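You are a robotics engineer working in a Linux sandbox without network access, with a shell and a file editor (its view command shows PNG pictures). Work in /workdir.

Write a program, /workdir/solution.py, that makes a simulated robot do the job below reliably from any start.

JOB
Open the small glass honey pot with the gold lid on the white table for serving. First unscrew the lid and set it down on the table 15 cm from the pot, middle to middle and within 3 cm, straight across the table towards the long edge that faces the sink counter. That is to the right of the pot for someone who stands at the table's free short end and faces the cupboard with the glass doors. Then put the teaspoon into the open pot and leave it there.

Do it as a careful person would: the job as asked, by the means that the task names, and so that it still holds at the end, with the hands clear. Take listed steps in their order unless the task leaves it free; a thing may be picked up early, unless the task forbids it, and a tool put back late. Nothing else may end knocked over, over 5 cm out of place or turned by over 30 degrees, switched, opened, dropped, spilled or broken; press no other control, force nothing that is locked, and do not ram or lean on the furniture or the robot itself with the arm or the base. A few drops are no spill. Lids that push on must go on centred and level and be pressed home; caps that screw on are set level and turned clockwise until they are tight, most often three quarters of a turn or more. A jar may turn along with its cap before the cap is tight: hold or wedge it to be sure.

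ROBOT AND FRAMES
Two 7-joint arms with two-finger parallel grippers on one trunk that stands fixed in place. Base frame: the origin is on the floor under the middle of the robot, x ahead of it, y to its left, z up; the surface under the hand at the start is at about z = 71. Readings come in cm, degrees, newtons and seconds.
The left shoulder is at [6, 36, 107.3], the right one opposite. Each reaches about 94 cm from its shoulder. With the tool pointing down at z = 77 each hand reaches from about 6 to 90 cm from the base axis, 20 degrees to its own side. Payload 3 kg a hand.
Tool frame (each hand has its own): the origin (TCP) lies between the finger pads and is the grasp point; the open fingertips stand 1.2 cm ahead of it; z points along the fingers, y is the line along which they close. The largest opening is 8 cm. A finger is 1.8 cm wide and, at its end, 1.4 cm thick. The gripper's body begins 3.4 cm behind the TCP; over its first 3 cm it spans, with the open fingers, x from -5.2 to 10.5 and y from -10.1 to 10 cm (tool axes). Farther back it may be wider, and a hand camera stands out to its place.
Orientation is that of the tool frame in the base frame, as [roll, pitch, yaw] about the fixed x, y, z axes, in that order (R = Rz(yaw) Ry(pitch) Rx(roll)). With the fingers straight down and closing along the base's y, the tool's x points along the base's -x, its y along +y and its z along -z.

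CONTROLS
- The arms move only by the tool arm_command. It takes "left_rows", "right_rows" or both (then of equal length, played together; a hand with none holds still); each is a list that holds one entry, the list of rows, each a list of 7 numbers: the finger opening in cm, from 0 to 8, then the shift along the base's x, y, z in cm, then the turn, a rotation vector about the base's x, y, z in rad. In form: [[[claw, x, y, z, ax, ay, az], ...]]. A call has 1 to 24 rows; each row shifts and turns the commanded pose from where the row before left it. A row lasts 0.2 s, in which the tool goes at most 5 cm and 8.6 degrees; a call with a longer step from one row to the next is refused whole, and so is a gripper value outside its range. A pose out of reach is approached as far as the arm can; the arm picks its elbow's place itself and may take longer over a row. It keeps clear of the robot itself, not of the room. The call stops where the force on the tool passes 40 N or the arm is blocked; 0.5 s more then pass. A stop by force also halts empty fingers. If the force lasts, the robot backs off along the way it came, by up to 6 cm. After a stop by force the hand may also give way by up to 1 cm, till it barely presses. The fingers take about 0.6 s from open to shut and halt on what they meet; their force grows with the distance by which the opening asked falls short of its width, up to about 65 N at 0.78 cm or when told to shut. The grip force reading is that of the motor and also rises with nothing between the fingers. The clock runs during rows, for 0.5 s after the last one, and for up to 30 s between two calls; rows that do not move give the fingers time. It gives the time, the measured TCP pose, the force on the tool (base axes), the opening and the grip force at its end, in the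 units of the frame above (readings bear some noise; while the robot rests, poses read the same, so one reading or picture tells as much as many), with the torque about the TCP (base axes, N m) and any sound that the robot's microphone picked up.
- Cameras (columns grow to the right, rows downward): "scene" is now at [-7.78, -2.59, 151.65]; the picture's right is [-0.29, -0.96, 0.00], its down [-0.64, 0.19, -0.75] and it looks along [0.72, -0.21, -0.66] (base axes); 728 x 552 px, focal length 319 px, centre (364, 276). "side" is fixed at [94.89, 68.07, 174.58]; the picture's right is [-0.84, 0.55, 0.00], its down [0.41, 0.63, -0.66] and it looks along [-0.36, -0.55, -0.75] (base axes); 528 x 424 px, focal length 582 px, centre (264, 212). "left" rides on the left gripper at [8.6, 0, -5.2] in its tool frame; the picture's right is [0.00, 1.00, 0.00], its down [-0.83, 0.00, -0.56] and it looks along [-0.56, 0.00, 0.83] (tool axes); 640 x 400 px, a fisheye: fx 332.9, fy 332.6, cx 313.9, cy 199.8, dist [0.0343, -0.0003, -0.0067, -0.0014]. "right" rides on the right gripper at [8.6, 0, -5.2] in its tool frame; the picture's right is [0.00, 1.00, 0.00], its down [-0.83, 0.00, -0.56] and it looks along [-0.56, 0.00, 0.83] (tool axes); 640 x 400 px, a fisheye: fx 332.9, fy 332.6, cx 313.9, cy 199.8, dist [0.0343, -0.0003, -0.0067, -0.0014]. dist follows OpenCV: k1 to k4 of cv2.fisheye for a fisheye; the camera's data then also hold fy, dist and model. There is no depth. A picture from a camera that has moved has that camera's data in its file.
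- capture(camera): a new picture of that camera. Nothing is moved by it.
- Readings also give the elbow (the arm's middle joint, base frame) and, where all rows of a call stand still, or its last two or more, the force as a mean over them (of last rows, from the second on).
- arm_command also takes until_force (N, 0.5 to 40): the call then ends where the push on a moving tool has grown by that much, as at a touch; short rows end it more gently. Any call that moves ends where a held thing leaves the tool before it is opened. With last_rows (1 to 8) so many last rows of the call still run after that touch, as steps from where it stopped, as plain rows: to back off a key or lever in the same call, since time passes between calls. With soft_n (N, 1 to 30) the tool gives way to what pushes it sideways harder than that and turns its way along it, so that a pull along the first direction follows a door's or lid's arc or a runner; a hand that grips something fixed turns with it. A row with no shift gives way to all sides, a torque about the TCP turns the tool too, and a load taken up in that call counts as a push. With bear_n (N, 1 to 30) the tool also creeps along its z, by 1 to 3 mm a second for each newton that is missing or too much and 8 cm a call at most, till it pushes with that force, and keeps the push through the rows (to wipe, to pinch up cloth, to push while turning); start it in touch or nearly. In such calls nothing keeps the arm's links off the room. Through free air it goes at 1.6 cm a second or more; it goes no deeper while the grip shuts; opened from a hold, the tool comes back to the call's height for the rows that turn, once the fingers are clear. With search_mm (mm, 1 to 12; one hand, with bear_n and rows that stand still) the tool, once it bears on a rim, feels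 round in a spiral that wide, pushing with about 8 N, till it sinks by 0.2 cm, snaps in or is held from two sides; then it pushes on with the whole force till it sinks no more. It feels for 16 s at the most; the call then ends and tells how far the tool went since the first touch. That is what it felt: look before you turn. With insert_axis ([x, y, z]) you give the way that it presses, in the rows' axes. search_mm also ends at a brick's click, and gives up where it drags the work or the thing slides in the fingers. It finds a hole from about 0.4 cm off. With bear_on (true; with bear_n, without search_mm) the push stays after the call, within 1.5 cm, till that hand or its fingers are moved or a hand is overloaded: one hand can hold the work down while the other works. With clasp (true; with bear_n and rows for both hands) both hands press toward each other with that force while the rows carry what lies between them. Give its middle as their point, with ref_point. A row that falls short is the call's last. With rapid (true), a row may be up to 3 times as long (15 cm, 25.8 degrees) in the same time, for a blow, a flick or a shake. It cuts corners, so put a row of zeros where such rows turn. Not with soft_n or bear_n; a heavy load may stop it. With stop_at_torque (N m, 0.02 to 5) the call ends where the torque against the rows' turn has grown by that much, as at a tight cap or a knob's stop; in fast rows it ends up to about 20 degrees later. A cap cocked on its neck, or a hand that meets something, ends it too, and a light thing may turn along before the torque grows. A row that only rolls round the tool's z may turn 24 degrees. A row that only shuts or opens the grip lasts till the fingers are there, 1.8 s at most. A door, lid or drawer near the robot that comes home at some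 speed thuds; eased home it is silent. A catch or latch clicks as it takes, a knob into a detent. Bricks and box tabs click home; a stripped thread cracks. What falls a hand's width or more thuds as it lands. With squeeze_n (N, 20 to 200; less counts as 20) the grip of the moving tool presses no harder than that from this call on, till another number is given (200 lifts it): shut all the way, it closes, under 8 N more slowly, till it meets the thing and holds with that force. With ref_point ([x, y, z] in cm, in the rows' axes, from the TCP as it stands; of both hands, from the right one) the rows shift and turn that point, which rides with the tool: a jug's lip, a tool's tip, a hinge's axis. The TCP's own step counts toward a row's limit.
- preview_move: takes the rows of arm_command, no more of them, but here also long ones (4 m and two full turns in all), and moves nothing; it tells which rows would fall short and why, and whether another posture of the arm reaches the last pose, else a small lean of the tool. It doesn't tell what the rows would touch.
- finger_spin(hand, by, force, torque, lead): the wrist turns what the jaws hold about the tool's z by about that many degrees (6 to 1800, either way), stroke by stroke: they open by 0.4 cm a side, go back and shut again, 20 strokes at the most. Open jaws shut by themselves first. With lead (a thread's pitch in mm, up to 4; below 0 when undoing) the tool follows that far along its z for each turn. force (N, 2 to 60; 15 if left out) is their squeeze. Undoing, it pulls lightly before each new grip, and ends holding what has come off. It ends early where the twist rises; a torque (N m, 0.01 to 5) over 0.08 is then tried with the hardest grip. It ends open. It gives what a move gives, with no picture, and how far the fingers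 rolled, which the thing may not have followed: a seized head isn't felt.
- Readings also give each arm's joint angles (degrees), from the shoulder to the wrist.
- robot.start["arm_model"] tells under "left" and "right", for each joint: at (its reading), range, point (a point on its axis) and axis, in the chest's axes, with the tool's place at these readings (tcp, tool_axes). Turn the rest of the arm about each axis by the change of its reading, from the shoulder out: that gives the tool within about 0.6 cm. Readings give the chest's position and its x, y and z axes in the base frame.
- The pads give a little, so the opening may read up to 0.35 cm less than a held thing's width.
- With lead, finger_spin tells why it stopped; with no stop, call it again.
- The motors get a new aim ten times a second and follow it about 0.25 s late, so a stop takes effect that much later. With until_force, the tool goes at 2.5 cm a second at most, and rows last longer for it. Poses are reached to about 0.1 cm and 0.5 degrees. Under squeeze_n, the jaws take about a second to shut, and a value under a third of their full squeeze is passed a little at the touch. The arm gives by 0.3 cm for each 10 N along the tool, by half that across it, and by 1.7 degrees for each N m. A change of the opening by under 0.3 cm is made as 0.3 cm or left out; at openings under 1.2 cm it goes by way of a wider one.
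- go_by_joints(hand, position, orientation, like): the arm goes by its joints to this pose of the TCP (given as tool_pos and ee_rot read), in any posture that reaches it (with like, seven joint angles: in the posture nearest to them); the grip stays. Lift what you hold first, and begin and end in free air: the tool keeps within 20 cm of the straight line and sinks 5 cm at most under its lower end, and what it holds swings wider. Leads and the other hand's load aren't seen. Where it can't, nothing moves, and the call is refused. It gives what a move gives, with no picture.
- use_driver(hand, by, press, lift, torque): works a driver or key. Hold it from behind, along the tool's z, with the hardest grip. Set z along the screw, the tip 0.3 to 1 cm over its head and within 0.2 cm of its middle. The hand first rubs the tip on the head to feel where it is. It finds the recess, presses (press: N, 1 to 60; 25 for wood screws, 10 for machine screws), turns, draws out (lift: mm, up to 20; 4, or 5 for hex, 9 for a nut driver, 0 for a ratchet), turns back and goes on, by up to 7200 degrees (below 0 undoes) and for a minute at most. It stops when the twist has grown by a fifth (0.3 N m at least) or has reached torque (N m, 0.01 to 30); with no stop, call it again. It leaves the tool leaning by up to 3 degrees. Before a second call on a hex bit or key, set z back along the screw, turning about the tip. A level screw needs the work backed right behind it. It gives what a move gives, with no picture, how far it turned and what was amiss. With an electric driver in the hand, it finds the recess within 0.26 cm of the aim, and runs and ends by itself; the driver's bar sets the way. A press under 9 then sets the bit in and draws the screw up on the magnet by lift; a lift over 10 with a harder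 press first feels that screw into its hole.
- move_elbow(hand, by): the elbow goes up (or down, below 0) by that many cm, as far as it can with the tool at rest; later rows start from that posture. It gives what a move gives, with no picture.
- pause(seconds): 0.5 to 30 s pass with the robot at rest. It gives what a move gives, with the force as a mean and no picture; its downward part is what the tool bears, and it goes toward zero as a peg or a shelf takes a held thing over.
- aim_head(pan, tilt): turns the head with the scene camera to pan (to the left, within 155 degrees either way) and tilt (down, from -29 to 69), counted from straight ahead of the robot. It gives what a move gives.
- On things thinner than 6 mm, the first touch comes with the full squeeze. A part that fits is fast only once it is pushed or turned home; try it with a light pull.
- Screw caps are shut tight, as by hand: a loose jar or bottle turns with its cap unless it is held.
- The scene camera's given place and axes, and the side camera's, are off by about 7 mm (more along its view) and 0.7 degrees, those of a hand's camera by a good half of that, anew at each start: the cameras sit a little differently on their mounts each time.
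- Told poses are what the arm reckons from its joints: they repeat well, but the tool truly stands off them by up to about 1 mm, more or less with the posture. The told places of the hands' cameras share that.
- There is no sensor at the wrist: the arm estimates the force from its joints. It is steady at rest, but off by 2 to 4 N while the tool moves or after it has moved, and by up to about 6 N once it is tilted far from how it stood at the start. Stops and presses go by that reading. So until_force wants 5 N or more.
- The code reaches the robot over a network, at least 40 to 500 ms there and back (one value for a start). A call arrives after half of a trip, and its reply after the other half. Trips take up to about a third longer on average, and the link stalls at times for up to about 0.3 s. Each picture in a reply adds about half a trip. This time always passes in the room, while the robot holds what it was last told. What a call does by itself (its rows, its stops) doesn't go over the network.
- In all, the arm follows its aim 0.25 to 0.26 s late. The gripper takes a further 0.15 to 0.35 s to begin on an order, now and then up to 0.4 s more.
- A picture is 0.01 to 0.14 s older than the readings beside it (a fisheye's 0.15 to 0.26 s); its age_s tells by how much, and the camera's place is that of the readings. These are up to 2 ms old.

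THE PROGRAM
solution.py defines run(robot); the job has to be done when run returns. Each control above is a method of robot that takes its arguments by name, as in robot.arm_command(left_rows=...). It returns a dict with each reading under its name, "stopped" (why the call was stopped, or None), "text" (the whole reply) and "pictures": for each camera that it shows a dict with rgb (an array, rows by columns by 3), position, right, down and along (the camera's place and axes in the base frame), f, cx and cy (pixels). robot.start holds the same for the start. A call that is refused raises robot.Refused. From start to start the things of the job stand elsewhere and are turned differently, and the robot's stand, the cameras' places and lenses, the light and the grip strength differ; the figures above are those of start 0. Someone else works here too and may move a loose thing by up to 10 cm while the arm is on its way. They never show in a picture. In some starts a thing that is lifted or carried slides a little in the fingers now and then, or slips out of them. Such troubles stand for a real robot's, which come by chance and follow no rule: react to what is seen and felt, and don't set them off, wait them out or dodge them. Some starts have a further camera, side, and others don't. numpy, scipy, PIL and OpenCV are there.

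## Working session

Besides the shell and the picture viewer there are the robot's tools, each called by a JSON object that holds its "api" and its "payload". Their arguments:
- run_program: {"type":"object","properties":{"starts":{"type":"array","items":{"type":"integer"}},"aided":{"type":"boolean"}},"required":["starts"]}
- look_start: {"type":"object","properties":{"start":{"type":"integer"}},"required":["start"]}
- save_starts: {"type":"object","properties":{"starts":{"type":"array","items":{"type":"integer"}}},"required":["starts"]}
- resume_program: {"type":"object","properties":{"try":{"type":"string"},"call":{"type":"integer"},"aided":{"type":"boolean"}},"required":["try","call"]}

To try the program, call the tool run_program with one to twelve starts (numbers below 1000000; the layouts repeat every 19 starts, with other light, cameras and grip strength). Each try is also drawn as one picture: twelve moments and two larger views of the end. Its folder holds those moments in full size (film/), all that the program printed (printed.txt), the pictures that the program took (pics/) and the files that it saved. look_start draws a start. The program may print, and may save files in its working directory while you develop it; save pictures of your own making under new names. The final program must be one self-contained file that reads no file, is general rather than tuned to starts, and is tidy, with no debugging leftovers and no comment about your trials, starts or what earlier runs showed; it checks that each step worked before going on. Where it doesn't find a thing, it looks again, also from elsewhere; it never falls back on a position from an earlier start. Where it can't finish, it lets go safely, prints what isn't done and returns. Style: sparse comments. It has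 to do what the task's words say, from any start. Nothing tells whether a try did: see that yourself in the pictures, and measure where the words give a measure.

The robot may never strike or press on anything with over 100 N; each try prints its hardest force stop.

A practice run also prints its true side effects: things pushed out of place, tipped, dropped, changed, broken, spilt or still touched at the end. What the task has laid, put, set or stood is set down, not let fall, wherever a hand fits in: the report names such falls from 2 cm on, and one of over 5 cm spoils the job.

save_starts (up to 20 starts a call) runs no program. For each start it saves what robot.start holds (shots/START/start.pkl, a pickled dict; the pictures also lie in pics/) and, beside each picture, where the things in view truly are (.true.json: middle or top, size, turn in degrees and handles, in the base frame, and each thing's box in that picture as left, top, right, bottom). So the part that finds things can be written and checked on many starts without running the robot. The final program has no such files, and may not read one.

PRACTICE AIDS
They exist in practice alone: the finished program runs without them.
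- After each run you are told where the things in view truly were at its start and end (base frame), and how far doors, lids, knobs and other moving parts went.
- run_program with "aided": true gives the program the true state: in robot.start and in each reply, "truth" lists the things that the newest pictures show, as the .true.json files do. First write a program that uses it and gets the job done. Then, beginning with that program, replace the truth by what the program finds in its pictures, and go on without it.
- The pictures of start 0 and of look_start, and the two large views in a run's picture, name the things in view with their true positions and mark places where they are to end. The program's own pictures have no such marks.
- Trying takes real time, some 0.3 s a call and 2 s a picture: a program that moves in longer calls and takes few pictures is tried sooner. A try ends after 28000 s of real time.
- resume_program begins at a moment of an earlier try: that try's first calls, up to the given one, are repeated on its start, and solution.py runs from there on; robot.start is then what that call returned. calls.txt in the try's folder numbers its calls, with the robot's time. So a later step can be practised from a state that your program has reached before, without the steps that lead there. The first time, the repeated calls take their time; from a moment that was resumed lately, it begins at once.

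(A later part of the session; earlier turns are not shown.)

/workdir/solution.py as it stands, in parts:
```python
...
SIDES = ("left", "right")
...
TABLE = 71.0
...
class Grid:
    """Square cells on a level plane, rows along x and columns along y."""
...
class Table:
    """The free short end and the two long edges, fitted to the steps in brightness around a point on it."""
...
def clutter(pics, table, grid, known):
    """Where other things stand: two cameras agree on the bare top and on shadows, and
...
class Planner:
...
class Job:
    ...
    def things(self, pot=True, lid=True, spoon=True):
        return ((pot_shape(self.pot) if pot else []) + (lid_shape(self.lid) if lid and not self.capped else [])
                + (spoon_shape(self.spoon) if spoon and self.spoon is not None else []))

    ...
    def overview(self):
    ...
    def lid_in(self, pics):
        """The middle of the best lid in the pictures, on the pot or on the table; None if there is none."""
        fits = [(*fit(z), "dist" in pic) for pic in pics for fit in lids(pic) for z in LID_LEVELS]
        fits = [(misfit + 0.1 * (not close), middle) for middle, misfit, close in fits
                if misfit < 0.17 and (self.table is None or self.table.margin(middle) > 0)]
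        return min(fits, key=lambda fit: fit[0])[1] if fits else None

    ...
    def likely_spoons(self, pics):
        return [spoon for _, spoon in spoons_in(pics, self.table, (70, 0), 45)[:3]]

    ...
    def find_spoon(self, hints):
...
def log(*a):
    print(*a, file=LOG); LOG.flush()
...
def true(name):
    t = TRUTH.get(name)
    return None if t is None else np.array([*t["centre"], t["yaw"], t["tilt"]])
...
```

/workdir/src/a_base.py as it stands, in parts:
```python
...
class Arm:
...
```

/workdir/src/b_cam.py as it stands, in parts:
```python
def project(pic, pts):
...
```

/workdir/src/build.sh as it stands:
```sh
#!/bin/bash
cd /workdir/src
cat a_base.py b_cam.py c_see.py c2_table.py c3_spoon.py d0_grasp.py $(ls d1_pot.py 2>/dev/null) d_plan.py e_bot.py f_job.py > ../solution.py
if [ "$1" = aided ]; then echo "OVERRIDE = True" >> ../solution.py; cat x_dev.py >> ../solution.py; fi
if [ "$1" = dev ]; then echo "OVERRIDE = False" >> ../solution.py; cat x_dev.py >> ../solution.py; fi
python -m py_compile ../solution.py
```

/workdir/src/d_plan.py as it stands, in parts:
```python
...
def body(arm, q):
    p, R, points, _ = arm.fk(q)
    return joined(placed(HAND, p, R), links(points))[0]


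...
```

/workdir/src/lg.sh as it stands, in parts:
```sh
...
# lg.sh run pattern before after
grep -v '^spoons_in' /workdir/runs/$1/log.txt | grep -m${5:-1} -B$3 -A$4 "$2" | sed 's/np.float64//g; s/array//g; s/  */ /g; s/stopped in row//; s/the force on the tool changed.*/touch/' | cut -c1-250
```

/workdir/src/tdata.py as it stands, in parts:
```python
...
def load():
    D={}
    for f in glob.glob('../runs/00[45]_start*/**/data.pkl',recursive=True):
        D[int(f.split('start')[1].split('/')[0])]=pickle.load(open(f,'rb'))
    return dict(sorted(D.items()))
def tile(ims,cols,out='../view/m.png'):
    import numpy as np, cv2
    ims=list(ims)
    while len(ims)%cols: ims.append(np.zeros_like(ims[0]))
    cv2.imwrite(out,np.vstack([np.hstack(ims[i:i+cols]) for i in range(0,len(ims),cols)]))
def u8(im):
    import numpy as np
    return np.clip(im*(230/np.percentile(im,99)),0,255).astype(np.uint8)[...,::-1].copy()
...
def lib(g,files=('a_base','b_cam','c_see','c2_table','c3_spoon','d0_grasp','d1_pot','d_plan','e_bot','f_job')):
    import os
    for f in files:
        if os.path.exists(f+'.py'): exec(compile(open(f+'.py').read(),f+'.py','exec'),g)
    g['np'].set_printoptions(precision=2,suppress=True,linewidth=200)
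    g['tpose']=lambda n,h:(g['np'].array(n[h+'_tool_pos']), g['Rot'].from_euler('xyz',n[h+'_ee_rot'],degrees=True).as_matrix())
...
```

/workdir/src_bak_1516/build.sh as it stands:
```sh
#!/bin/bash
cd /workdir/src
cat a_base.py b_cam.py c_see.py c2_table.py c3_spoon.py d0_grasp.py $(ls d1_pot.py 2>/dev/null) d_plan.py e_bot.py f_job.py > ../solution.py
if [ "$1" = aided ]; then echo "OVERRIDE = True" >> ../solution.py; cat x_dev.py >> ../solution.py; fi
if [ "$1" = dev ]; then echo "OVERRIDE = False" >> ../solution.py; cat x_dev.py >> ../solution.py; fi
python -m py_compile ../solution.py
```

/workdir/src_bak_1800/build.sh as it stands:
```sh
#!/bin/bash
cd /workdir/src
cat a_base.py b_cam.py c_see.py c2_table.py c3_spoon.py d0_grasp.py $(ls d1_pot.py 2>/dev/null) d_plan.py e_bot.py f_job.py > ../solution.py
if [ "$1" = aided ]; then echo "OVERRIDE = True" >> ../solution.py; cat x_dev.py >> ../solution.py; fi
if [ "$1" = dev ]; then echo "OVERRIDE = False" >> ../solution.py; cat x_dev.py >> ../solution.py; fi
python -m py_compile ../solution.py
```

View /workdir/view/m.png

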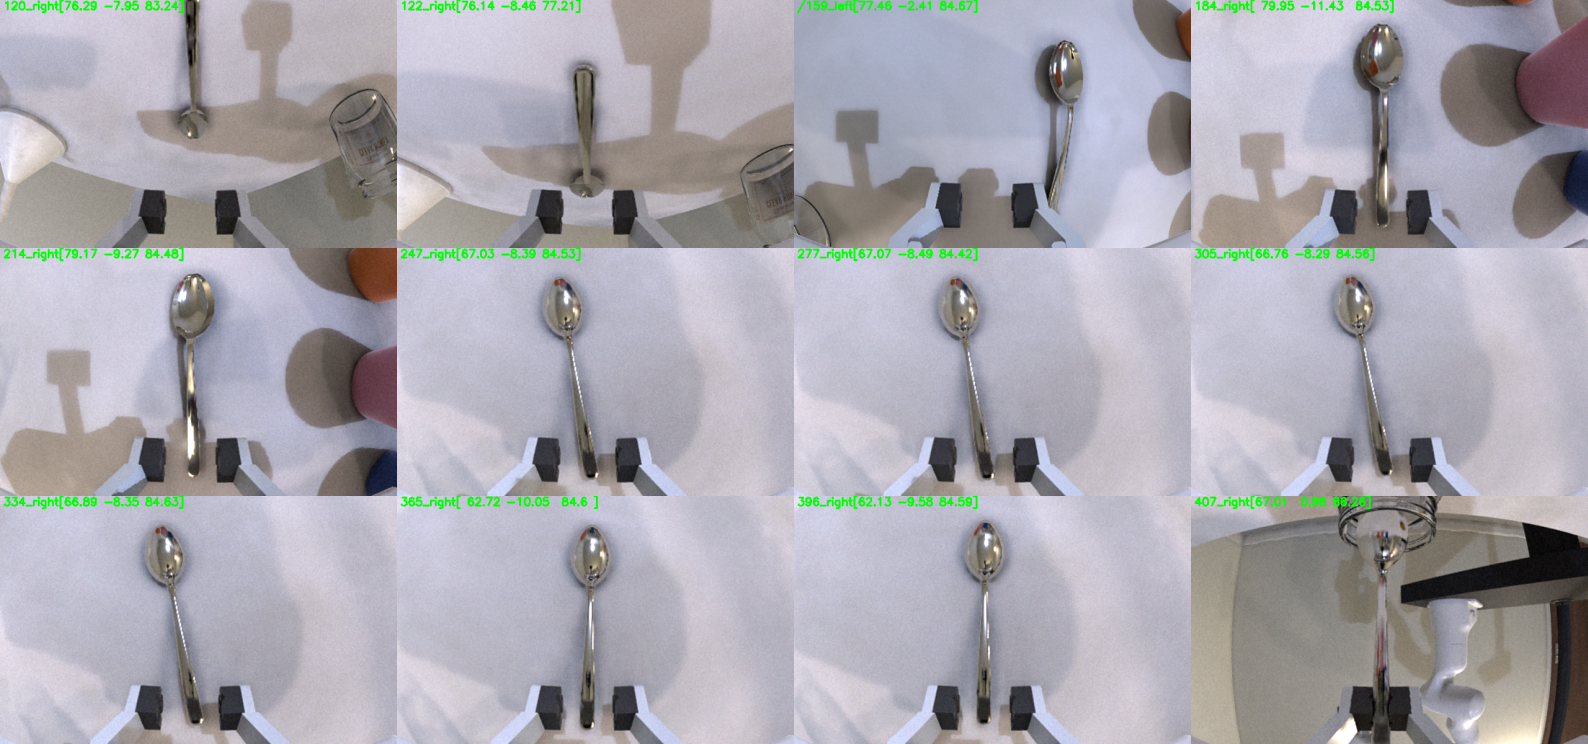

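```bash
cd /workdir/runs/018_start1007; sed -n '196,300p' calls.txt | tr '\n' ';'; ls pics/*.png | sed 's#pics/##' | tr '\n' ' '; cat ../../src/t15.py
```

```text
196 340.0 s arm_command;197 341.1 s arm_command;198 343.2 s go_by_joints;199 343.6 s preview_move;200 344.9 s arm_command;201 345.2 s capture;202 348.9 s arm_command;203 350.4 s arm_command;204 355.7 s go_by_joints;205 356.0 s preview_move;206 357.5 s arm_command;207 359.7 s arm_command;208 359.9 s capture;209 361.5 s arm_command;210 361.8 s capture;211 363.0 s arm_command;212 365.8 s arm_command;213 367.6 s arm_command;214 369.4 s arm_command;215 370.7 s arm_command;216 373.0 s arm_command;217 375.6 s go_by_joints;218 378.8 s go_by_joints;219 379.2 s preview_move;220 381.1 s arm_command;221 381.4 s capture;222 383.0 s arm_command;223 384.2 s arm_command;224 387.0 s go_by_joints;225 390.4 s go_by_joints;226 390.7 s preview_move;227 392.4 s arm_command;228 393.9 s arm_command;229 394.2 s capture;230 397.4 s arm_command;231 399.0 s arm_command;232 402.4 s go_by_joints;233 402.7 s preview_move;234 404.2 s arm_command;235 406.4 s arm_command;236 406.7 s capture;237 408.4 s arm_command;238 408.6 s capture;239 409.9 s arm_command;240 412.6 s arm_command;241 414.2 s arm_command;242 415.7 s arm_command;243 416.9 s arm_command;244 419.1 s arm_command;245 421.5 s go_by_joints;246 421.8 s preview_move;247 423.4 s arm_command;248 424.5 s arm_command;249 424.8 s capture;250 426.4 s arm_command;251 427.6 s arm_command;252 429.0 s go_by_joints;253 429.2 s preview_move;254 430.6 s arm_command;255 430.9 s capture;256 434.5 s arm_command;257 436.1 s arm_command;258 438.8 s go_by_joints;259 439.1 s preview_move;260 440.6 s arm_command;261 442.9 s arm_command;262 443.2 s capture;263 444.8 s arm_command;264 445.1 s capture;265 446.4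 s arm_command;266 449.4 s arm_command;267 450.9 s arm_command;268 452.6 s arm_command;269 453.8 s arm_command;270 456.0 s arm_command;271 458.6 s go_by_joints;272 461.4 s go_by_joints;273 461.6 s preview_move;274 462.8 s arm_command;275 463.1 s capture;276 464.6 s arm_command;277 465.8 s arm_command;278 468.6 s go_by_joints;279 471.9 s go_by_joints;280 472.2 s preview_move;281 474.0 s arm_command;282 475.4 s arm_command;283 475.6 s capture;284 478.9 s arm_command;285 480.5 s arm_command;286 484.5 s go_by_joints;287 484.8 s preview_move;288 486.6 s arm_command;289 488.9 s arm_command;290 489.2 s capture;291 490.6 s arm_command;292 490.8 s capture;293 492.0 s arm_command;294 495.4 s arm_command;295 496.9 s arm_command;296 498.2 s arm_command;297 499.5 s arm_command;298 501.0 s arm_command;299 502.1 s arm_command;300 504.1 s arm_command;000_left.png 000_right.png 000_scene.png 000_side.png 007_left.png 008_right.png 009_scene.png 016_left.png 023_left.png 030_left.png 032_left.png 035_left.png 044_right.png 103_left.png 110_left.png 120_right.png 122_right.png 140_right.png 147_right.png 156_left.png 159_left.png 166_left.png 174_right.png 182_right.png 184_right.png 198_right.png 204_right.png 212_right.png 214_right.png 231_right.png 237_right.png 245_right.png 247_right.png 259_left.png 267_right.png 275_right.png 277_right.png 289_right.png 295_right.png 303_right.png 305_right.png 316_left.png 325_right.png 332_right.png 334_right.png 349_right.png 356_right.png 363_right.png 365_right.png 378_left.png 386_right.png 394_right.png 396_right.png 404_right.png 407_right.png 417_right.png 424_left.png import re,glob,sys,numpy as np
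for f in sorted(glob.glob(f'../runs/{sys.argv[1]}/log.txt')):
    L=open(f).read().split('\n'); sp=None
    for i,l in enumerate(L):
        if l.startswith('spoon_near'):
            t=re.findall(r'array\(\[([^\]]*)\]',l); sp=np.array([float(x) for x in t[-1].split(',')]) if len(t)>1 else None; si=i
        if sp is not None and 'STOP' in l and 'changed' in l and i-si<=3:
            j=i+1
            while 'changed' in L[j]: j+=1
            m=re.search(r'\[([^\]]*)\] w ([\d.-]+)',L[j]); p=np.array(m.group(1).split(),float)
            a=np.radians(sp[3]); le=np.radians(p[4]); back=1.2*np.sin(le)-.9*np.cos(le)*np.sign(round(p[4]/10))
            xy=p[:2]+back*np.array([np.cos(np.radians(p[3])),np.sin(np.radians(p[3]))])
            u=(xy-sp[:2])@[np.cos(a),np.sin(a)]; v=(xy-sp[:2])@[-np.sin(a),np.cos(a)]
            print(f.split('/')[2],f'u {u:5.1f} v {v:5.2f} turn {(p[3]-sp[3]+90)%360-90:6.0f} lean {p[4]:4.0f} tilt {sp[4]:3.0f} z {sp[2]:.1f} -> w {m.group(2)}', L[j+1][:60] if 'PRINT' in L[j+1] else L[j+2][:90] if 'PRINT' in L[j+2] else '')
            sp=None
```

```bash
cd /workdir/src; cat > x_resume.py <<'EOF'


_run2 = run
def run(robot):
    st = robot.start
    log("start keys", list(st))
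    if "left" not in st.get("pictures", {}) or "right" not in st.get("pictures", {}):
        st["pictures"] = {s: robot.capture(camera=s)["pictures"][s] for s in SIDES}
    _run2(robot)
def survey(self):
    pics = self.overview()
    lid = self.lid_in(pics)
    self.lid, self.capped, self.pot = lid[:2], lid[2] > TABLE + 5, true("honey jar")[:2]
    self.table = Table(pics, lid)
    grid = Grid((20, -70), (140, 60), 0.5)
    self.planner = Planner(self.bot.arms, self.table, grid, np.zeros(grid.xy.shape[:2], bool))
    with suppress(Hitch):
        self.find_spoon(self.likely_spoons(pics))
    self.planner = Planner(self.bot.arms, self.table, grid, clutter(pics[:2], self.table, grid, self.things()))
Job.survey = survey
EOF
./build.sh dev; cat x_resume.py >> ../solution.py
```

```text
(no output)
```

{"api": "resume_program", "payload": {"try": "runs/018_start1007", "call": 221, "aided": true}}

```text
start 1007: the program ran to its end; ended at 641 s after 157 calls; force stops 1, the hardest at 40 N; side effects: none; picture: runs/025_start1007/film.png
truly, at the start (base frame, cm): honey jar middle [60.2, 8.1, 75.8], turned -135.0 degrees; lid middle [60.2, 8.1, 80.2], turned -135.0 degrees; work table top [119.2, -39.2, 71.0], turned -135.0 degrees; teaspoon middle [77.6, 2.8, 71.7], turned 83.0 degrees; honey jar top [60.2, 8.1, 71.4], turned -135.0 degrees; plastic cup middle [82.0, -31.0, 76.0], turned -135.0 degrees; plastic cup middle [87.6, -22.5, 76.0], turned -95.0 degrees
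truly, at the end (base frame, cm): honey jar middle [60.1, 8.3, 75.8], turned -134.0 degrees; lid middle [49.6, -2.5, 71.7], turned 163.0 degrees; teaspoon middle [61.6, 7.7, 78.2], turned 161.0 degrees; honey jar top [60.1, 8.3, 71.4], turned -134.0 degrees
Looking again: stopped in row 4 (right hand): the held thing left the tool; the commanded pose is now the measured one
Looking again: stopped in row 2 (right hand): the held thing left the tool; the commanded pose is now the measured one
Done.
```

```bash
cd /workdir/src; grep -v '^spoons_in' ../runs/025_start1007/log.txt | sed 's/np.float64//g; s/array//g; s/  */ /g; s/stopped in row//; s/the force on the tool changed.*/touch/' | cut -c1-230 | sed -n '25,175p' | grep -v -E 'previ|captu|go_by'
```

```text
 18 414s arm_c right n4 [ 69.61 -7.46 101.08 180.09 15.4 ] w 8.0 F [ 0.8 -0.5 -1.8] q [20. 41. 4. 65. 4. 88. 22.]
begin (0.0s) -> left cost 0.6 18 [[58.4, 4.6, 96.7, 180.0, 15.5]]
 22 423s arm_c left n2 [ 58.34 4.54 96.72 180.07 15.4 ] w 8.0 F [0.1 0.9 0.5] q [26. 24. 4. 98. 6. 71. 26.]
lid_in (0.0s) -> (([49.64, -2.62, 71.68]), ([ 49.6, -2.5, 71.7, 163. , 0. ]))
pot_near (0.3s) -> ((([60.25, 8.1 ]), (0.6719013100503951)), ([ 60.1, 8.1, 75.8, -135. , 0. ]))
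 24 425s arm_c left n2 [ 58.32 4.53 98.73 180.07 15.4 ] w 8.0 F [-1.8 0. 1.9] q [26. 23. 4. 97. 6. 73. 27.]
 25 426s arm_c left n2 [ 58.39 4.6 100.91 180.01 15.4 ] w 8.0 F [-0.9 1.9 1.2] q [25. 22. 4. 96. 7. 76. 27.]
begin (0.0s) -> right cost 0.8 21 [[69.0, -6.7, 90.7, 210.0, 15.5]]
 29 434s arm_c right n3 [ 69.02 -6.71 90.71 209.6 15.3 ] w 8.0 F [-0.4 -1.1 -0.1] q [25. 46. 0. 71. -1. 78. -4.]
spoon_near (0.1s) -> ((([ 67.58, -7.72, -31. ]), (0.6700836760809628)), ([ 68. , -8. , 71.8, -29. , 176. ]))
spoon_near (0.1s) -> ((([ 83.21, -27.83, 132. ]), (0.29729322281099546)), ([ 68. , -8. , 71.8, -29. , 176. ]))
spoon_near (0.1s) -> ((([ 67.15, -7.48, 163. ]), (0.27902083045906223)), ([ 68. , -8. , 71.8, -29. , 176. ]))
spoon_near (0.1s) -> ((([ 78.05, 12.51, -126. ]), (0.30814592870828167)), ([ 68. , -8. , 71.8, -29. , 176. ]))
 31 438s arm_c right n2 [ 69.02 -6.69 92.66 209.7 15.2 ] w 8.0 F [-0.5 -2.7 -1. ] q [25. 45. 0. 70. -2. 80. -4.]
 32 439s arm_c right n4 [ 69.02 -6.7 101. 209.7 15.1 ] w 8.0 F [-0.2 -0.9 -1.3] q [25. 42. 1. 64. -2. 90. -4.]
begin (0.0s) -> right cost 4.0 0 [[64.1, -5.6, 81.5, -41.0, 35.0], [64.1, -5.6, 72.5, -41.0, 35.0], [64.1, -5.6, 75.5, -41.0, 35.0], [64.1, -5.6, 75.5, -41.0, 35.0], [63.8, -4.3, 90.0, -41.0, -10.0], [60.7, 7.7, 94.1, -41.0, -55.0
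 35 444s arm_c right n1 [ 64.05 -5.66 101.01 -41.2 35.3 ] w 3.02 F [-0.1 -0.9 -1. ] q [ 45. 19. -12. 107. -40. 52. -80.]
 36 446s arm_c right n7 [ 64.14 -5.61 81.46 -41.1 34.9 ] w 3.02 F [-0.2 -1.7 -0.3] q [ 46. 39. -14. 106. -46. 35. -66.]
spoon_near (0.1s) -> ((([ 67.58, -7.82, -30. ]), (0.5263539989783593)), ([ 68. , -8. , 71.8, -29. , 176. ]))
 38 448s arm_c right n2 [ 64.12 -5.83 75.5 -39.86 34.9 ] w 3.02 F [-0.3 -1.2 0.2] q [ 45. 47. -15. 103. -49. 31. -62.]
spoon_near (0.1s) -> ((([ 67.48, -7.52, -28. ]), (0.5213829070292065)), ([ 68. , -8. , 71.8, -29. , 176. ]))
 40 449s arm_c right n1 [ 63.87 -5.66 73.84 -38.04 34.9 ] w 3.02 F [ 0.8 -1.8 0. ] q [ 46. 49. -16. 103. -50. 29. -61.]
 41 452s arm_c right n17 [ 63.88 -5.67 72.98 -38.12 34.2 ] w 3.02 F [-0.1 -3.2 0.3] q [ 45. 50. -15. 102. -50. 28. -61.] STOP  11 (right hand): touch
 42 454s arm_c right n10 [ 63.92 -5.62 73.06 -38.04 34.5 ] w 3.02 F [-1. -3.3 1.4] q [ 45. 50. -15. 102. -50. 28. -61.] STOP  3 (right hand): touch
 43 456s arm_c right n10 [ 63.95 -5.58 72.73 -38.18 33.81] w 3.02 F [ 0.6 -1.3 -0.9] q [ 45. 50. -15. 102. -50. 27. -60.] STOP  7 (right hand): touch
 44 457s arm_c right n1 [ 63.95 -5.58 72.72 -38.18 34. ] w 0.8 F [ 0.7 -0.8 -1.2] q [ 45. 50. -15. 102. -50. 27. -60.]
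 45 458s arm_c right n2 [ 63.89 -5.66 75.5 -38.14 35.1 ] w 0.8 F [ 0.3 -1.4 -1.8] q [ 46. 47. -15. 104. -50. 30. -62.]
 46 460s arm_c right n1 [ 64.06 -5.58 75.51 -40.86 34.7 ] w 0.8 F [ 0.6 -1.2 -1.5] q [ 45. 47. -14. 103. -48. 32. -62.]
 47 461s arm_c right n7 [ 63.93 -4.93 82.96 -40.91 12.3 ] w 0.0 F [-1.6 -1.1 0.2] q [ 25. 37. 5. 104. -25. 38. -91.] STOP  4 (right hand): the held thing left the tool; the commanded pose is now the measured one
PRINT Looking again:  4 (right hand): the held thing left the tool; the commanded pose is now the measured one
 48 462s arm_c right n1 [ 63.93 -4.94 82.97 -40.99 12.3 ] w 1.8 F [-1.4 -1. 0.5] q [ 25. 37. 5. 104. -24. 38. -91.]
 49 464s arm_c right n2 [ 63.94 -4.91 84.98 -40.99 12.3 ] w 1.8 F [-0.3 -0.2 -1.2] q [ 24. 34. 6. 105. -24. 40. -92.]
 50 466s arm_c right n5 [ 63.89 -4.95 100.96 -40.94 12.3 ] w 1.8 F [ 0.8 -0.7 -0.8] q [ 22. 20. 10. 102. -18. 55. -98.]
begin (0.0s) -> right cost 0.6 18 [[58.6, 4.5, 96.7, 180.0, 15.5]]
 54 474s arm_c right n1 [ 58.55 4.51 101. 180.25 15.4 ] w 7.98 F [ 0.6 -1.2 -1.1] q [32. 32. 4. 81. 7. 80. 33.]
 55 475s arm_c right n2 [ 58.65 4.53 96.65 179.68 15.5 ] w 7.98 F [-0.2 0.5 -1.4] q [32. 34. 4. 83. 7. 76. 34.]
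lid_in (0.0s) -> (([49.43, -2.48, 71.68]), ([ 49.6, -2.5, 71.7, 163. , 0. ]))
pot_near (0.3s) -> ((([60.1 , 8.35]), (0.6802758453802555)), ([ 60.1, 8.3, 75.8, -134. , 0. ]))
 57 477s arm_c right n2 [ 58.66 4.54 98.69 179.75 15.4 ] w 7.98 F [ 0. 0.8 -0.8] q [32. 33. 4. 82. 7. 77. 34.]
 58 478s arm_c right n2 [ 58.64 4.55 101. 179.77 15.5 ] w 7.98 F [-0.6 -0.2 -0.8] q [32. 32. 4. 81. 7. 80. 34.]
begin (0.0s) -> right cost 0.8 15 [[69.1, -8.5, 90.7, 150.0, 15.5]]
 61 481s arm_c right n3 [ 69.12 -8.46 90.78 150.2 15.4 ] w 7.98 F [-0.6 -0.1 -1.3] q [18. 41. 3. 82. 10. 68. 46.]
spoon_near (0.1s) -> ((([ 65.22, -6.43, -43. ]), (0.6383842202159985)), ([ 65.5, -6.7, 71.8, -43. , 176. ]))
spoon_near (0.1s) -> ((([ 82.18, -24. , 61. ]), (0.34044395676785494)), ([ 65.5, -6.7, 71.8, -43. , 176. ]))
spoon_near (0.1s) -> ((([ 84.65, -29.84, 135. ]), (0.3685175395781622)), ([ 65.5, -6.7, 71.8, -43. , 176. ]))
spoon_near (0.1s) -> ((([ 89.04, -18.77, 135. ]), (0.30375318728125406)), ([ 65.5, -6.7, 71.8, -43. , 176. ]))
shifting (3.1s) -> [4.5, 4.5, 4.5]
 63 488s arm_c right n2 [ 69.18 -8.45 92.74 150.1 15.3 ] w 7.98 F [-1.1 -1.7 -1. ] q [18. 39. 3. 81. 10. 70. 46.]
 64 490s arm_c right n4 [ 69.13 -8.47 100.94 150.1 15.3 ] w 7.98 F [ 0.8 -0.4 -0.4] q [18. 35. 3. 76. 10. 79. 48.]
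begin (0.0s) -> left cost 4.5 1116 [[64.1, -5.4, 81.2, -43.0, 0.0], [64.1, -5.4, 72.2, -43.0, 0.0], [64.1, -5.4, 74.4, -43.0, 0.0], [66.9, -6.8, 74.4, -40.4, 0.0], [69.7, -8.2, 74.4, -30.0, 0.0], [69.7, -8.2, 72.2, -30.0, 0.0]]
 68 500s arm_c left n1 [ 64.16 -5.4 101.02 -42.9 0.2 ] w 2.66 F [-2.1 0.5 -0.4] q [ 32. 33. 4. 81. -2. 66. -186.]
 69 502s arm_c left n7 [ 64.11 -5.39 81.25 -42.9 -0. ] w 2.66 F [-2.6 1. 1.5] q [ 34. 48. 2. 86. -2. 47. -186.]
spoon_near (0.1s) -> ((([ 65.62, -6.43, -42. ]), (0.5713218798280543)), ([ 65.5, -6.7, 71.8, -43. , 176. ]))
 71 504s arm_c left n3 [ 64.45 -5.46 75.17 -42.5 -0.1 ] w 2.66 F [-2. 1.6 0.2] q [ 33. 56. 3. 82. -3. 43. -186.]
spoon_near (0.1s) -> ((([ 65.62, -6.73, -44. ]), (0.43167424258147996)), ([ 65.5, -6.7, 71.8, -43. , 176. ]))
 73 505s arm_c left n1 [ 64.59 -5.71 73.53 -43.7 -0.1 ] w 2.66 F [-1.5 0.8 1.4] q [ 33. 58. 3. 80. -4. 42. -186.]
 74 509s arm_c left n17 [ 64.52 -5.68 72.25 -43.7 -0.1 ] w 2.66 F [-1.2 2.2 2.5] q [ 33. 60. 3. 79. -4. 42. -186.] STOP  13 (left hand): touch
 75 510s arm_c left n1 [ 64.52 -5.68 72.26 -43.7 0. ] w 0.56 F [-2.1 2.6 2.4] q [ 33. 60. 3. 79. -4. 42. -186.]
 76 511s arm_c left n2 [ 64.57 -5.58 74.37 -44.2 -0.1 ] w 0.56 F [-0.7 1.6 -0.5] q [ 32. 57. 4. 80. -4. 43. -187.]
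 77 512s arm_c left n1 [ 66.91 -6.89 74.41 -40.6 0.2 ] w 0.56 F [-2. 1.5 0.3] q [ 33. 62. 3. 71. -4. 47. -184.]
 78 513s arm_c left n2 [ 69.71 -8.28 74.45 -29.9 -0.2 ] w 0.56 F [-0.7 1.8 1.1] q [ 34. 71. 2. 54. -2. 56. -174.]
 79 514s arm_c left n1 [ 69.69 -8.18 73.44 -30. -0.1 ] w 0.56 F [-1.2 0.2 0.7] q [ 34. 72. 2. 54. -2. 55. -175.]
 80 518s arm_c left n16 [ 69.77 -8.25 72.21 -30. 0.2 ] w 0.56 F [-1.7 1.3 1.7] q [ 34. 74. 2. 52. -2. 54. -174.] STOP  15 (left hand): touch
 81 520s arm_c left n1 [ 69.68 -8.25 72.23 -30. 0.2 ] w 2.36 F [-0.8 2.2 1.5] q [ 34. 73. 2. 52. -2. 54. -174.]
 82 521s arm_c left n2 [ 69.62 -8.22 74.18 -30. 0. ] w 2.36 F [-0.7 -1.1 -0.2] q [ 34. 70. 2. 55. -3. 55. -174.]
 83 523s arm_c left n7 [ 69.81 -8.25 101.03 -29.9 0.3 ] w 2.36 F [ 0.1 1.3 -0.9] q [ 32. 50. 5. 52. -4. 78. -174.]
begin (0.0s) -> left cost 0.8 15 [[58.2, 3.8, 96.7, 150.0, 15.5]]
 86 530s arm_c left n1 [ 58.24 3.77 101. 149.93 15.5 ] w 7.96 F [0. 0.2 0.1] q [33. 24. -2. 92. 1. 79. 1.]
 87 531s arm_c left n2 [ 58.11 3.81 96.75 149.93 15.4 ] w 7.96 F [-1.1 1. 1.5] q [33. 26. -2. 96. 1. 74. 1.]
lid_in (0.0s) -> (([49.47, -2.73, 71.68]), ([ 49.6, -2.5, 71.7, 163. , 0. ]))
pot_near (0.3s) -> ((([60.2, 8.1]), (0.6879642177289028)), ([ 60.1, 8.3, 75.8, -134. , 0. ]))
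 89 533s arm_c left n2 [ 58.15 3.82 98.69 149.93 15.4 ] w 7.96 F [-1.6 -0.2 -0.3] q [33. 25. -2. 94. 1. 76. 1.]
 90 534s arm_c left n2 [ 58.05 3.82 100.97 149.89 15.6 ] w 7.96 F [-0.7 0.7 1.6] q [33. 24. -2. 93. 1. 79. 1.]
begin (0.0s) -> right cost 0.6 18 [[72.9, -9.0, 90.7, 180.0, 15.5]]
 94 543s arm_c right n3 [ 72.89 -8.98 90.73 180.3 15.7 ] w 7.98 F [-0.8 -0.7 -0.9] q [19. 53. 3. 59. 3. 83. 20.]
spoon_near (0.1s) -> ((([ 70.55, -8.71, -31. ]), (0.600250199583149)), ([ 70.9, -9. , 71.8, -30. , 176. ]))
spoon_near (0.1s) -> ((([ 85.02, -30.15, 142. ]), (0.35704340807660767)), ([ 70.9, -9. , 71.8, -30. , 176. ]))
spoon_near (0.1s) -> ((([ 70.76, -8.86, 149. ]), (0.361153872843573)), ([ 70.9, -9. , 71.8, -30. , 176. ]))
spoon_near (0.1s) -> ((([ 93.19, -23.32, 172. ]), (0.37009151648784466)), ([ 70.9, -9. , 71.8, -30. , 176. ]))
 96 546s arm_c right n2 [ 72.87 -9.01 92.64 180.3 15.7 ] w 7.98 F [-1.7 -1.2 -1.8] q [19. 52. 3. 58. 3. 84. 20.]
 97 548s arm_c right n4 [ 72.89 -8.98 101.07 180.3 15.4 ] w 7.98 F [ 0.2 0.3 -1.5] q [19. 50. 3. 49. 3. 95. 21.]
begin (0.0s) -> right cost 2.0 0 [[67.1, -6.6, 81.5, -31.0, 35.0], [67.1, -6.6, 72.5, -31.0, 35.0], [67.1, -6.6, 75.5, -31.0, 35.0], [67.1, -6.6, 75.5, -31.0, 35.0], [63.9, 0.6, 90.0, -31.0, -10.0], [60.7, 7.8, 94.1, -31.0, -55.0]
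 100 553s arm_c right n1 [ 67.08 -6.57 101.03 -31. 35. ] w 2.64 F [-0.4 -0.3 -1.1] q [ 43. 20. -13. 107. -40. 43. -91.]
 101 556s arm_c right n7 [ 67.1 -6.63 81.49 -31. 35.1 ] w 2.64 F [ 0.6 -2.2 -0.5] q [ 44. 41. -18. 105. -48. 27. -74.]
spoon_near (0.1s) -> ((([ 70.75, -8.71, -29. ]), (0.5807810487738808)), ([ 70.9, -9. , 71.8, -30. , 176. ]))
 103 558s arm_c right n2 [ 67.16 -6.82 75.49 -29.36 34.9 ] w 2.64 F [-0.3 -2.5 0.5] q [ 44. 49. -19. 102. -51. 22. -70.]
spoon_near (0.1s) -> ((([ 70.55, -8.61, -29. ]), (0.5407861119344767)), ([ 70.9, -9. , 71.8, -30. , 176. ]))
 105 559s arm_c right n1 [ 67.03 -6.64 73.79 -28.66 35. ] w 2.64 F [-1. -0.8 -1. ] q [ 45. 51. -19. 100. -52. 21. -69.]
 106 562s arm_c right n16 [ 67.07 -6.63 72.54 -28.76 34.9 ] w 2.64 F [ 0.4 -0.4 -1.2] q [ 45. 53. -19. 99. -52. 20. -68.] STOP  14 (right hand): touch
 107 564s arm_c right n1 [ 67.08 -6.64 72.56 -28.76 34.9 ] w 0.82 F [ 0. -0.4 -0.4] q [ 45. 53. -19. 99. -52. 20. -68.]
 108 565s arm_c right n2 [ 66.94 -6.65 75.44 -29.2 35.2 ] w 0.0 F [ 0.1 -0.6 -1. ] q [ 45. 49. -19. 102. -52. 21. -69.] STOP  2 (right hand): the held thing left the tool; the commanded pose is now the measured one
PRINT Looking again:  2 (right hand): the held thing left the tool; the commanded pose is now the measured one
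 109 567s arm_c right n1 [ 66.94 -6.64 75.45 -29.2 35.2 ] w 1.8 F [ 0.1 -0.5 -1. ] q [ 45. 49. -19. 102. -52. 21. -69.]
 110 568s arm_c right n2 [ 66.93 -6.67 77.41 -29.14 35.3 ] w 1.8 F [-0.8 -1.5 -1.3] q [ 45. 46. -18. 104. -52. 23. -70.]
 111 570s arm_c right n6 [ 66.91 -6.67 101.06 -29.11 34.9 ] w 1.8 F [-0.5 -2.5 -0.7] q [ 40. 19. -11. 108. -41. 42. -92.]
begin (0.0s) -> right cost 0.8 21 [[58.3, 5.4, 96.7, 210.0, 15.5]]
 115 578s arm_c right n1 [ 58.24 5.49 100.98 209.9 15.3 ] w 8.0 F [-0.1 -0.2 -0.4] q [36. 35. 2. 76. 1. 85. 8.]
 116 579s arm_c right n2 [ 58.24 5.36 96.71 209.9 15.5 ] w 8.0 F [-0.4 -1. -0.1] q [36. 36. 2. 79. 1. 80. 8.]
lid_in (0.0s) -> (([49.41, -2.46, 71.68]), ([ 49.6, -2.5, 71.7, 163. , 0. ]))
pot_near (0.3s) -> ((([60.1 , 8.35]), (0.6456520061779627)), ([ 60.1, 8.3, 75.8, -134. , 0. ]))
 118 581s arm_c right n2 [ 58.24 5.34 98.7 209.9 15.4 ] w 8.0 F [-0.4 -0.8 -1.1] q [36. 35. 2. 78. 1. 82. 8.]
 119 582s arm_c right n2 [ 58.24 5.37 101. 209.9 15.5 ] w 8.0 F [ 0.6 -0.7 -1.1] q [36. 35. 2. 76. 1. 85. 8.]
begin (0.0s) -> right cost 0.8 15 [[72.2, -9.6, 90.7, 150.0, 15.5]]
 122 586s arm_c right n3 [ 72.15 -9.55 90.72 150.1 15.6 ] w 8.0 F [-0.4 0.4 0. ] q [17. 46. 3. 72. 10. 72. 45.]
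spoon_near (0.1s) -> ((([ 70.1 , -8.37, -31. ]), (0.5754780662770109)), ([ 70.6, -8.6, 71.8, -31. , 176. ]))
spoon_near (0.1s) -> ((([ 84.73, -30.48, 133. ]), (0.38107221220063686)), ([ 70.6, -8.6, 71.8, -31. , 176. ]))
spoon_near (0.1s) -> ((([ 68.81, -7.37, 156. ]), (0.3044715820139516)), ([ 70.6, -8.6, 71.8, -31. , 176. ]))
spoon_near (0.1s) -> ((([ 93.35, -18.25, 147. ]), (0.2944876023023351)), ([ 70.6, -8.6, 71.8, -31. , 176. ]))
 124 589s arm_c right n2 [ 72.1 -9.58 92.71 150.13 15.5 ] w 8.0 F [-0.3 1.1 -1.8] q [17. 45. 3. 72. 10. 74. 46.]
```

```bash
cd /workdir/runs; grep -c 'not where it lay' 01[3-9]_start*/printed.txt 024*/printed.txt | grep -v ':0' | tr '\n' ' '; echo; cd ../src; grep -v '^spoons_in' ../runs/025_start1007/log.txt | sed 's/np.float64//g; s/array//g; s/  */ /g; s/stopped in row//; s/the force on the tool changed.*/touch/' | cut -c1-230 | sed -n '178,215p' | grep -v -E 'previ|captu|go_by'; ls ../runs/025_start1007/film
```

```text
013_start3/printed.txt:1 014_start10/printed.txt:1 014_start12/printed.txt:2 014_start13/printed.txt:1 015_start29/printed.txt:1 015_start31/printed.txt:1 015_start33/printed.txt:1 015_start36/printed.txt:1 016_start20/printed.txt:1 016_start23/printed.txt:1 016_start26/printed.txt:1 017_start26/printed.txt:1 017_start28/printed.txt:1 017_start38/printed.txt:1 017_start40/printed.txt:1 018_start1001/printed.txt:1 018_start1002/printed.txt:1 018_start1007/printed.txt:1 018_start1008/printed.txt:1 019_start1013/printed.txt:1 019_start1015/printed.txt:1 019_start1017/printed.txt:1 019_start2001/printed.txt:1 019_start2003/printed.txt:1 
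begin (0.0s) -> right cost 2.0 0 [[66.6, -6.3, 81.5, -31.0, 35.0], [66.6, -6.3, 72.5, -31.0, 35.0], [66.6, -6.3, 75.5, -31.0, 35.0], [70.7, -2.3, 75.5, -31.0, 35.0], [69.7, -1.2, 90.0, -31.0, -10.0], [60.6, 8.0, 94.1, -31.0, -55.0
 128 597s arm_c right n1 [ 66.64 -6.33 101.04 -31.04 34.8 ] w 2.56 F [-1.5 -0.9 -0.2] q [ 42. 20. -12. 108. -40. 43. -90.]
 129 599s arm_c right n7 [ 66.58 -6.18 81.5 -31.07 35.1 ] w 2.56 F [-0.4 -1.8 -0.2] q [ 44. 41. -17. 105. -49. 28. -73.]
spoon_near (0.1s) -> ((([ 70.3 , -8.47, -31. ]), (0.547218528040348)), ([ 70.6, -8.6, 71.8, -31. , 176. ]))
 131 601s arm_c right n3 [ 66.9 -6.36 75.47 -31.01 35.2 ] w 2.56 F [-1.1 -0.1 -0.9] q [ 44. 49. -18. 101. -51. 23. -68.]
spoon_near (0.1s) -> ((([ 70.2 , -8.17, -30. ]), (0.5364247714612711)), ([ 70.6, -8.6, 71.8, -31. , 176. ]))
 133 602s arm_c right n1 [ 66.66 -6.16 73.88 -30.03 35. ] w 2.56 F [-0.6 -1. -0.3] q [ 44. 51. -18. 100. -52. 23. -68.]
 134 606s arm_c right n17 [ 66.68 -6.16 72.56 -29.99 34.7 ] w 2.56 F [ 0.5 -1.1 0.3] q [ 44. 53. -18. 99. -52. 22. -67.] STOP  15 (right hand): touch
 135 607s arm_c right n1 [ 66.68 -6.16 72.57 -29.99 34.7 ] w 0.82 F [ 0. -0.9 0.3] q [ 44. 53. -18. 99. -52. 22. -67.]
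 136 608s arm_c right n2 [ 66.64 -6.24 75.39 -29.91 34.8 ] w 0.82 F [ 0. -1.2 -1.5] q [ 44. 49. -17. 102. -52. 23. -69.]
 137 610s arm_c right n2 [ 70.69 -2.3 75.54 -31. 35.4 ] w 0.82 F [-0.2 -1.5 -1. ] q [ 41. 55. -13. 88. -46. 31. -75.]
 138 612s arm_c right n7 [ 69.74 -1.18 90.01 -31.12 -10. ] w 0.82 F [-0.3 0.2 -2.5] q [ 12. 48. 20. 75. -7. 65. -118.]
 139 614s arm_c right n7 [ 60.63 8.11 94.14 -31. -55.1 ] w 0.82 F [-1.4 -0.4 0.2] q [ 9. 63. 36. 54. 17. 95. -117.]
spoon_held (0.4s) -> (([0.55, 3.5 ]), (0.6304610350482365))
 141 616s arm_c right n1 [ 60.58 7.97 93.84 -30.94 -51.6 ] w 0.82 F [-1.2 -0.4 -0.3] q [ 9. 61. 35. 58. 16. 92. -118.]
 142 618s arm_c right n9 [ 60.57 8.07 89.76 -30.96 -51.2 ] w 0.82 F [-1.6 1.5 -0.9] q [ 9. 64. 34. 58. 14. 89. -120.]
pot_near (0.1s) -> ((([59.9 , 8.25]), (0.43088440081127266)), ([ 60.1, 8.3, 75.8, -134. , 0. ]))
 144 622s arm_c right n13 [ 60.59 8.14 83.23 -30.92 -51.6 ] w 0.82 F [-1.5 0.1 -1.2] q [ 11. 71. 33. 54. 13. 87. -122.]
 145 624s arm_c right n1 [ 60.6 8.12 83.23 -30.92 -51.6 ] w 2.02 F [-1.5 0.1 -0.9] q [ 11. 71. 33. 54. 13. 87. -122.]
 146 625s arm_c right n2 [ 61.94 7.27 84.45 -30.92 -51.6 ] w 2.02 F [-1.3 1.2 -0.9] q [ 11. 72. 32. 49. 13. 90. -122.]
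 147 627s arm_c right n5 [ 62. 7.29 101.01 -31.04 -51.5 ] w 2.02 F [-0.6 -0.4 -0.3] q [ 10. 61. 36. 47. 15. 101. -113.]
begin (0.0s) -> right cost 0.8 15 [[58.2, 3.8, 96.7, 150.0, 15.5]]
 150 634s arm_c right n1 [ 58.18 3.84 100.99 149.77 15.4 ] w 8.0 F [-1.6 1. -0.3] q [31. 26. 3. 91. 13. 70. 59.]
 151 635s arm_c right n2 [ 58.12 3.73 96.7 150.33 15.8 ] w 8.0 F [-1.9 -0.2 -0.1] q [31. 28. 4. 93. 14. 66. 57.]
lid_in (0.0s) -> (([49.44, -2.49, 71.68]), ([ 49.6, -2.5, 71.7, 163. , 0. ]))
pot_near (0.2s) -> ((([60. , 8.35]), (0.6309918112768437)), ([ 60.1, 8.3, 75.8, -134. , 0. ]))
spoon_in_pot (0.1s) -> ((0.8815726699611298), ([ 61.6, 7.7, 78.2, 161. , 79. ]))
 153 637s arm_c right n2 [ 58.22 3.74 98.69 150.23 15.7 ] w 8.0 F [ 0.1 -1.4 -2.3] q [31. 27. 4. 92. 13. 68. 58.]
 154 638s arm_c right n2 [ 58.02 3.76 100.99 150.33 15.7 ] w 8.0 F [ 0.1 -0.7 -2.4] q [31. 26. 4. 91. 13. 71. 58.]
00_0s.png
01_25s.png
02_62s.png
03_87s.png
04_112s.png
05_163s.png
06_205s.png
07_285s.png
08_356s.png
09_421s.png
10_586s.png
11_641s.png
```

View /workdir/runs/025_start1007/film.png

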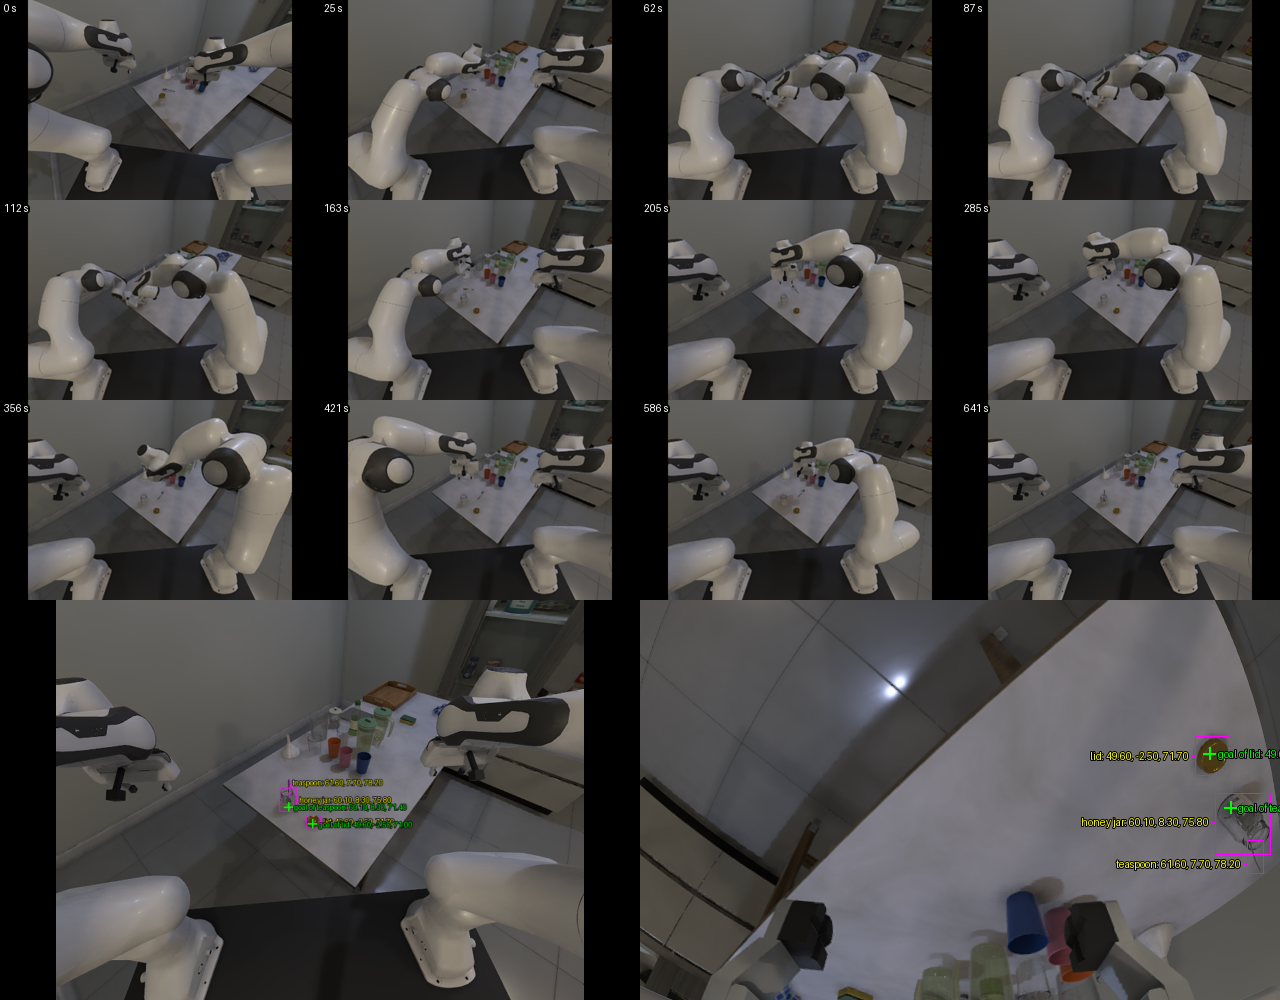

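```bash
cd /workdir/src; cat > t32.py <<'EOF'
from tdata import *
import sys
lib(globals())
ims=[]
for n in sys.argv[1:]:
    st=pickle.load(open(f'../shots/{n}/start.pkl','rb'))
    for cam in ('scene','side'):
        if cam not in st['pictures']: continue
        pic=st['pictures'][cam]; k=1.75 if cam=='scene' else 2.3
        im=cv2.resize(u8(pic['rgb']),None,fx=k,fy=k,interpolation=cv2.INTER_CUBIC)
        for side in SIDES:
            arm=Arm(st,side); q=np.radians(st[side+'_joint angles'])
            for s in body(arm,q):
                c=project(pic,s[:3])*k+(k-1)/2; d=(s[:3]-pic['position'])@pic['along']
                cv2.circle(im,tuple(int(v) for v in c),int(s[3]*pic['f']/d*k),(0,255,0),1)
        im=np.pad(im,((0,200),(0,200),(0,0)))[:960,:1270]
        ims.append(im)
tile(ims,2 if len(ims)>2 else 1)
EOF
python t32.py 0
```

```text
(no output)
```

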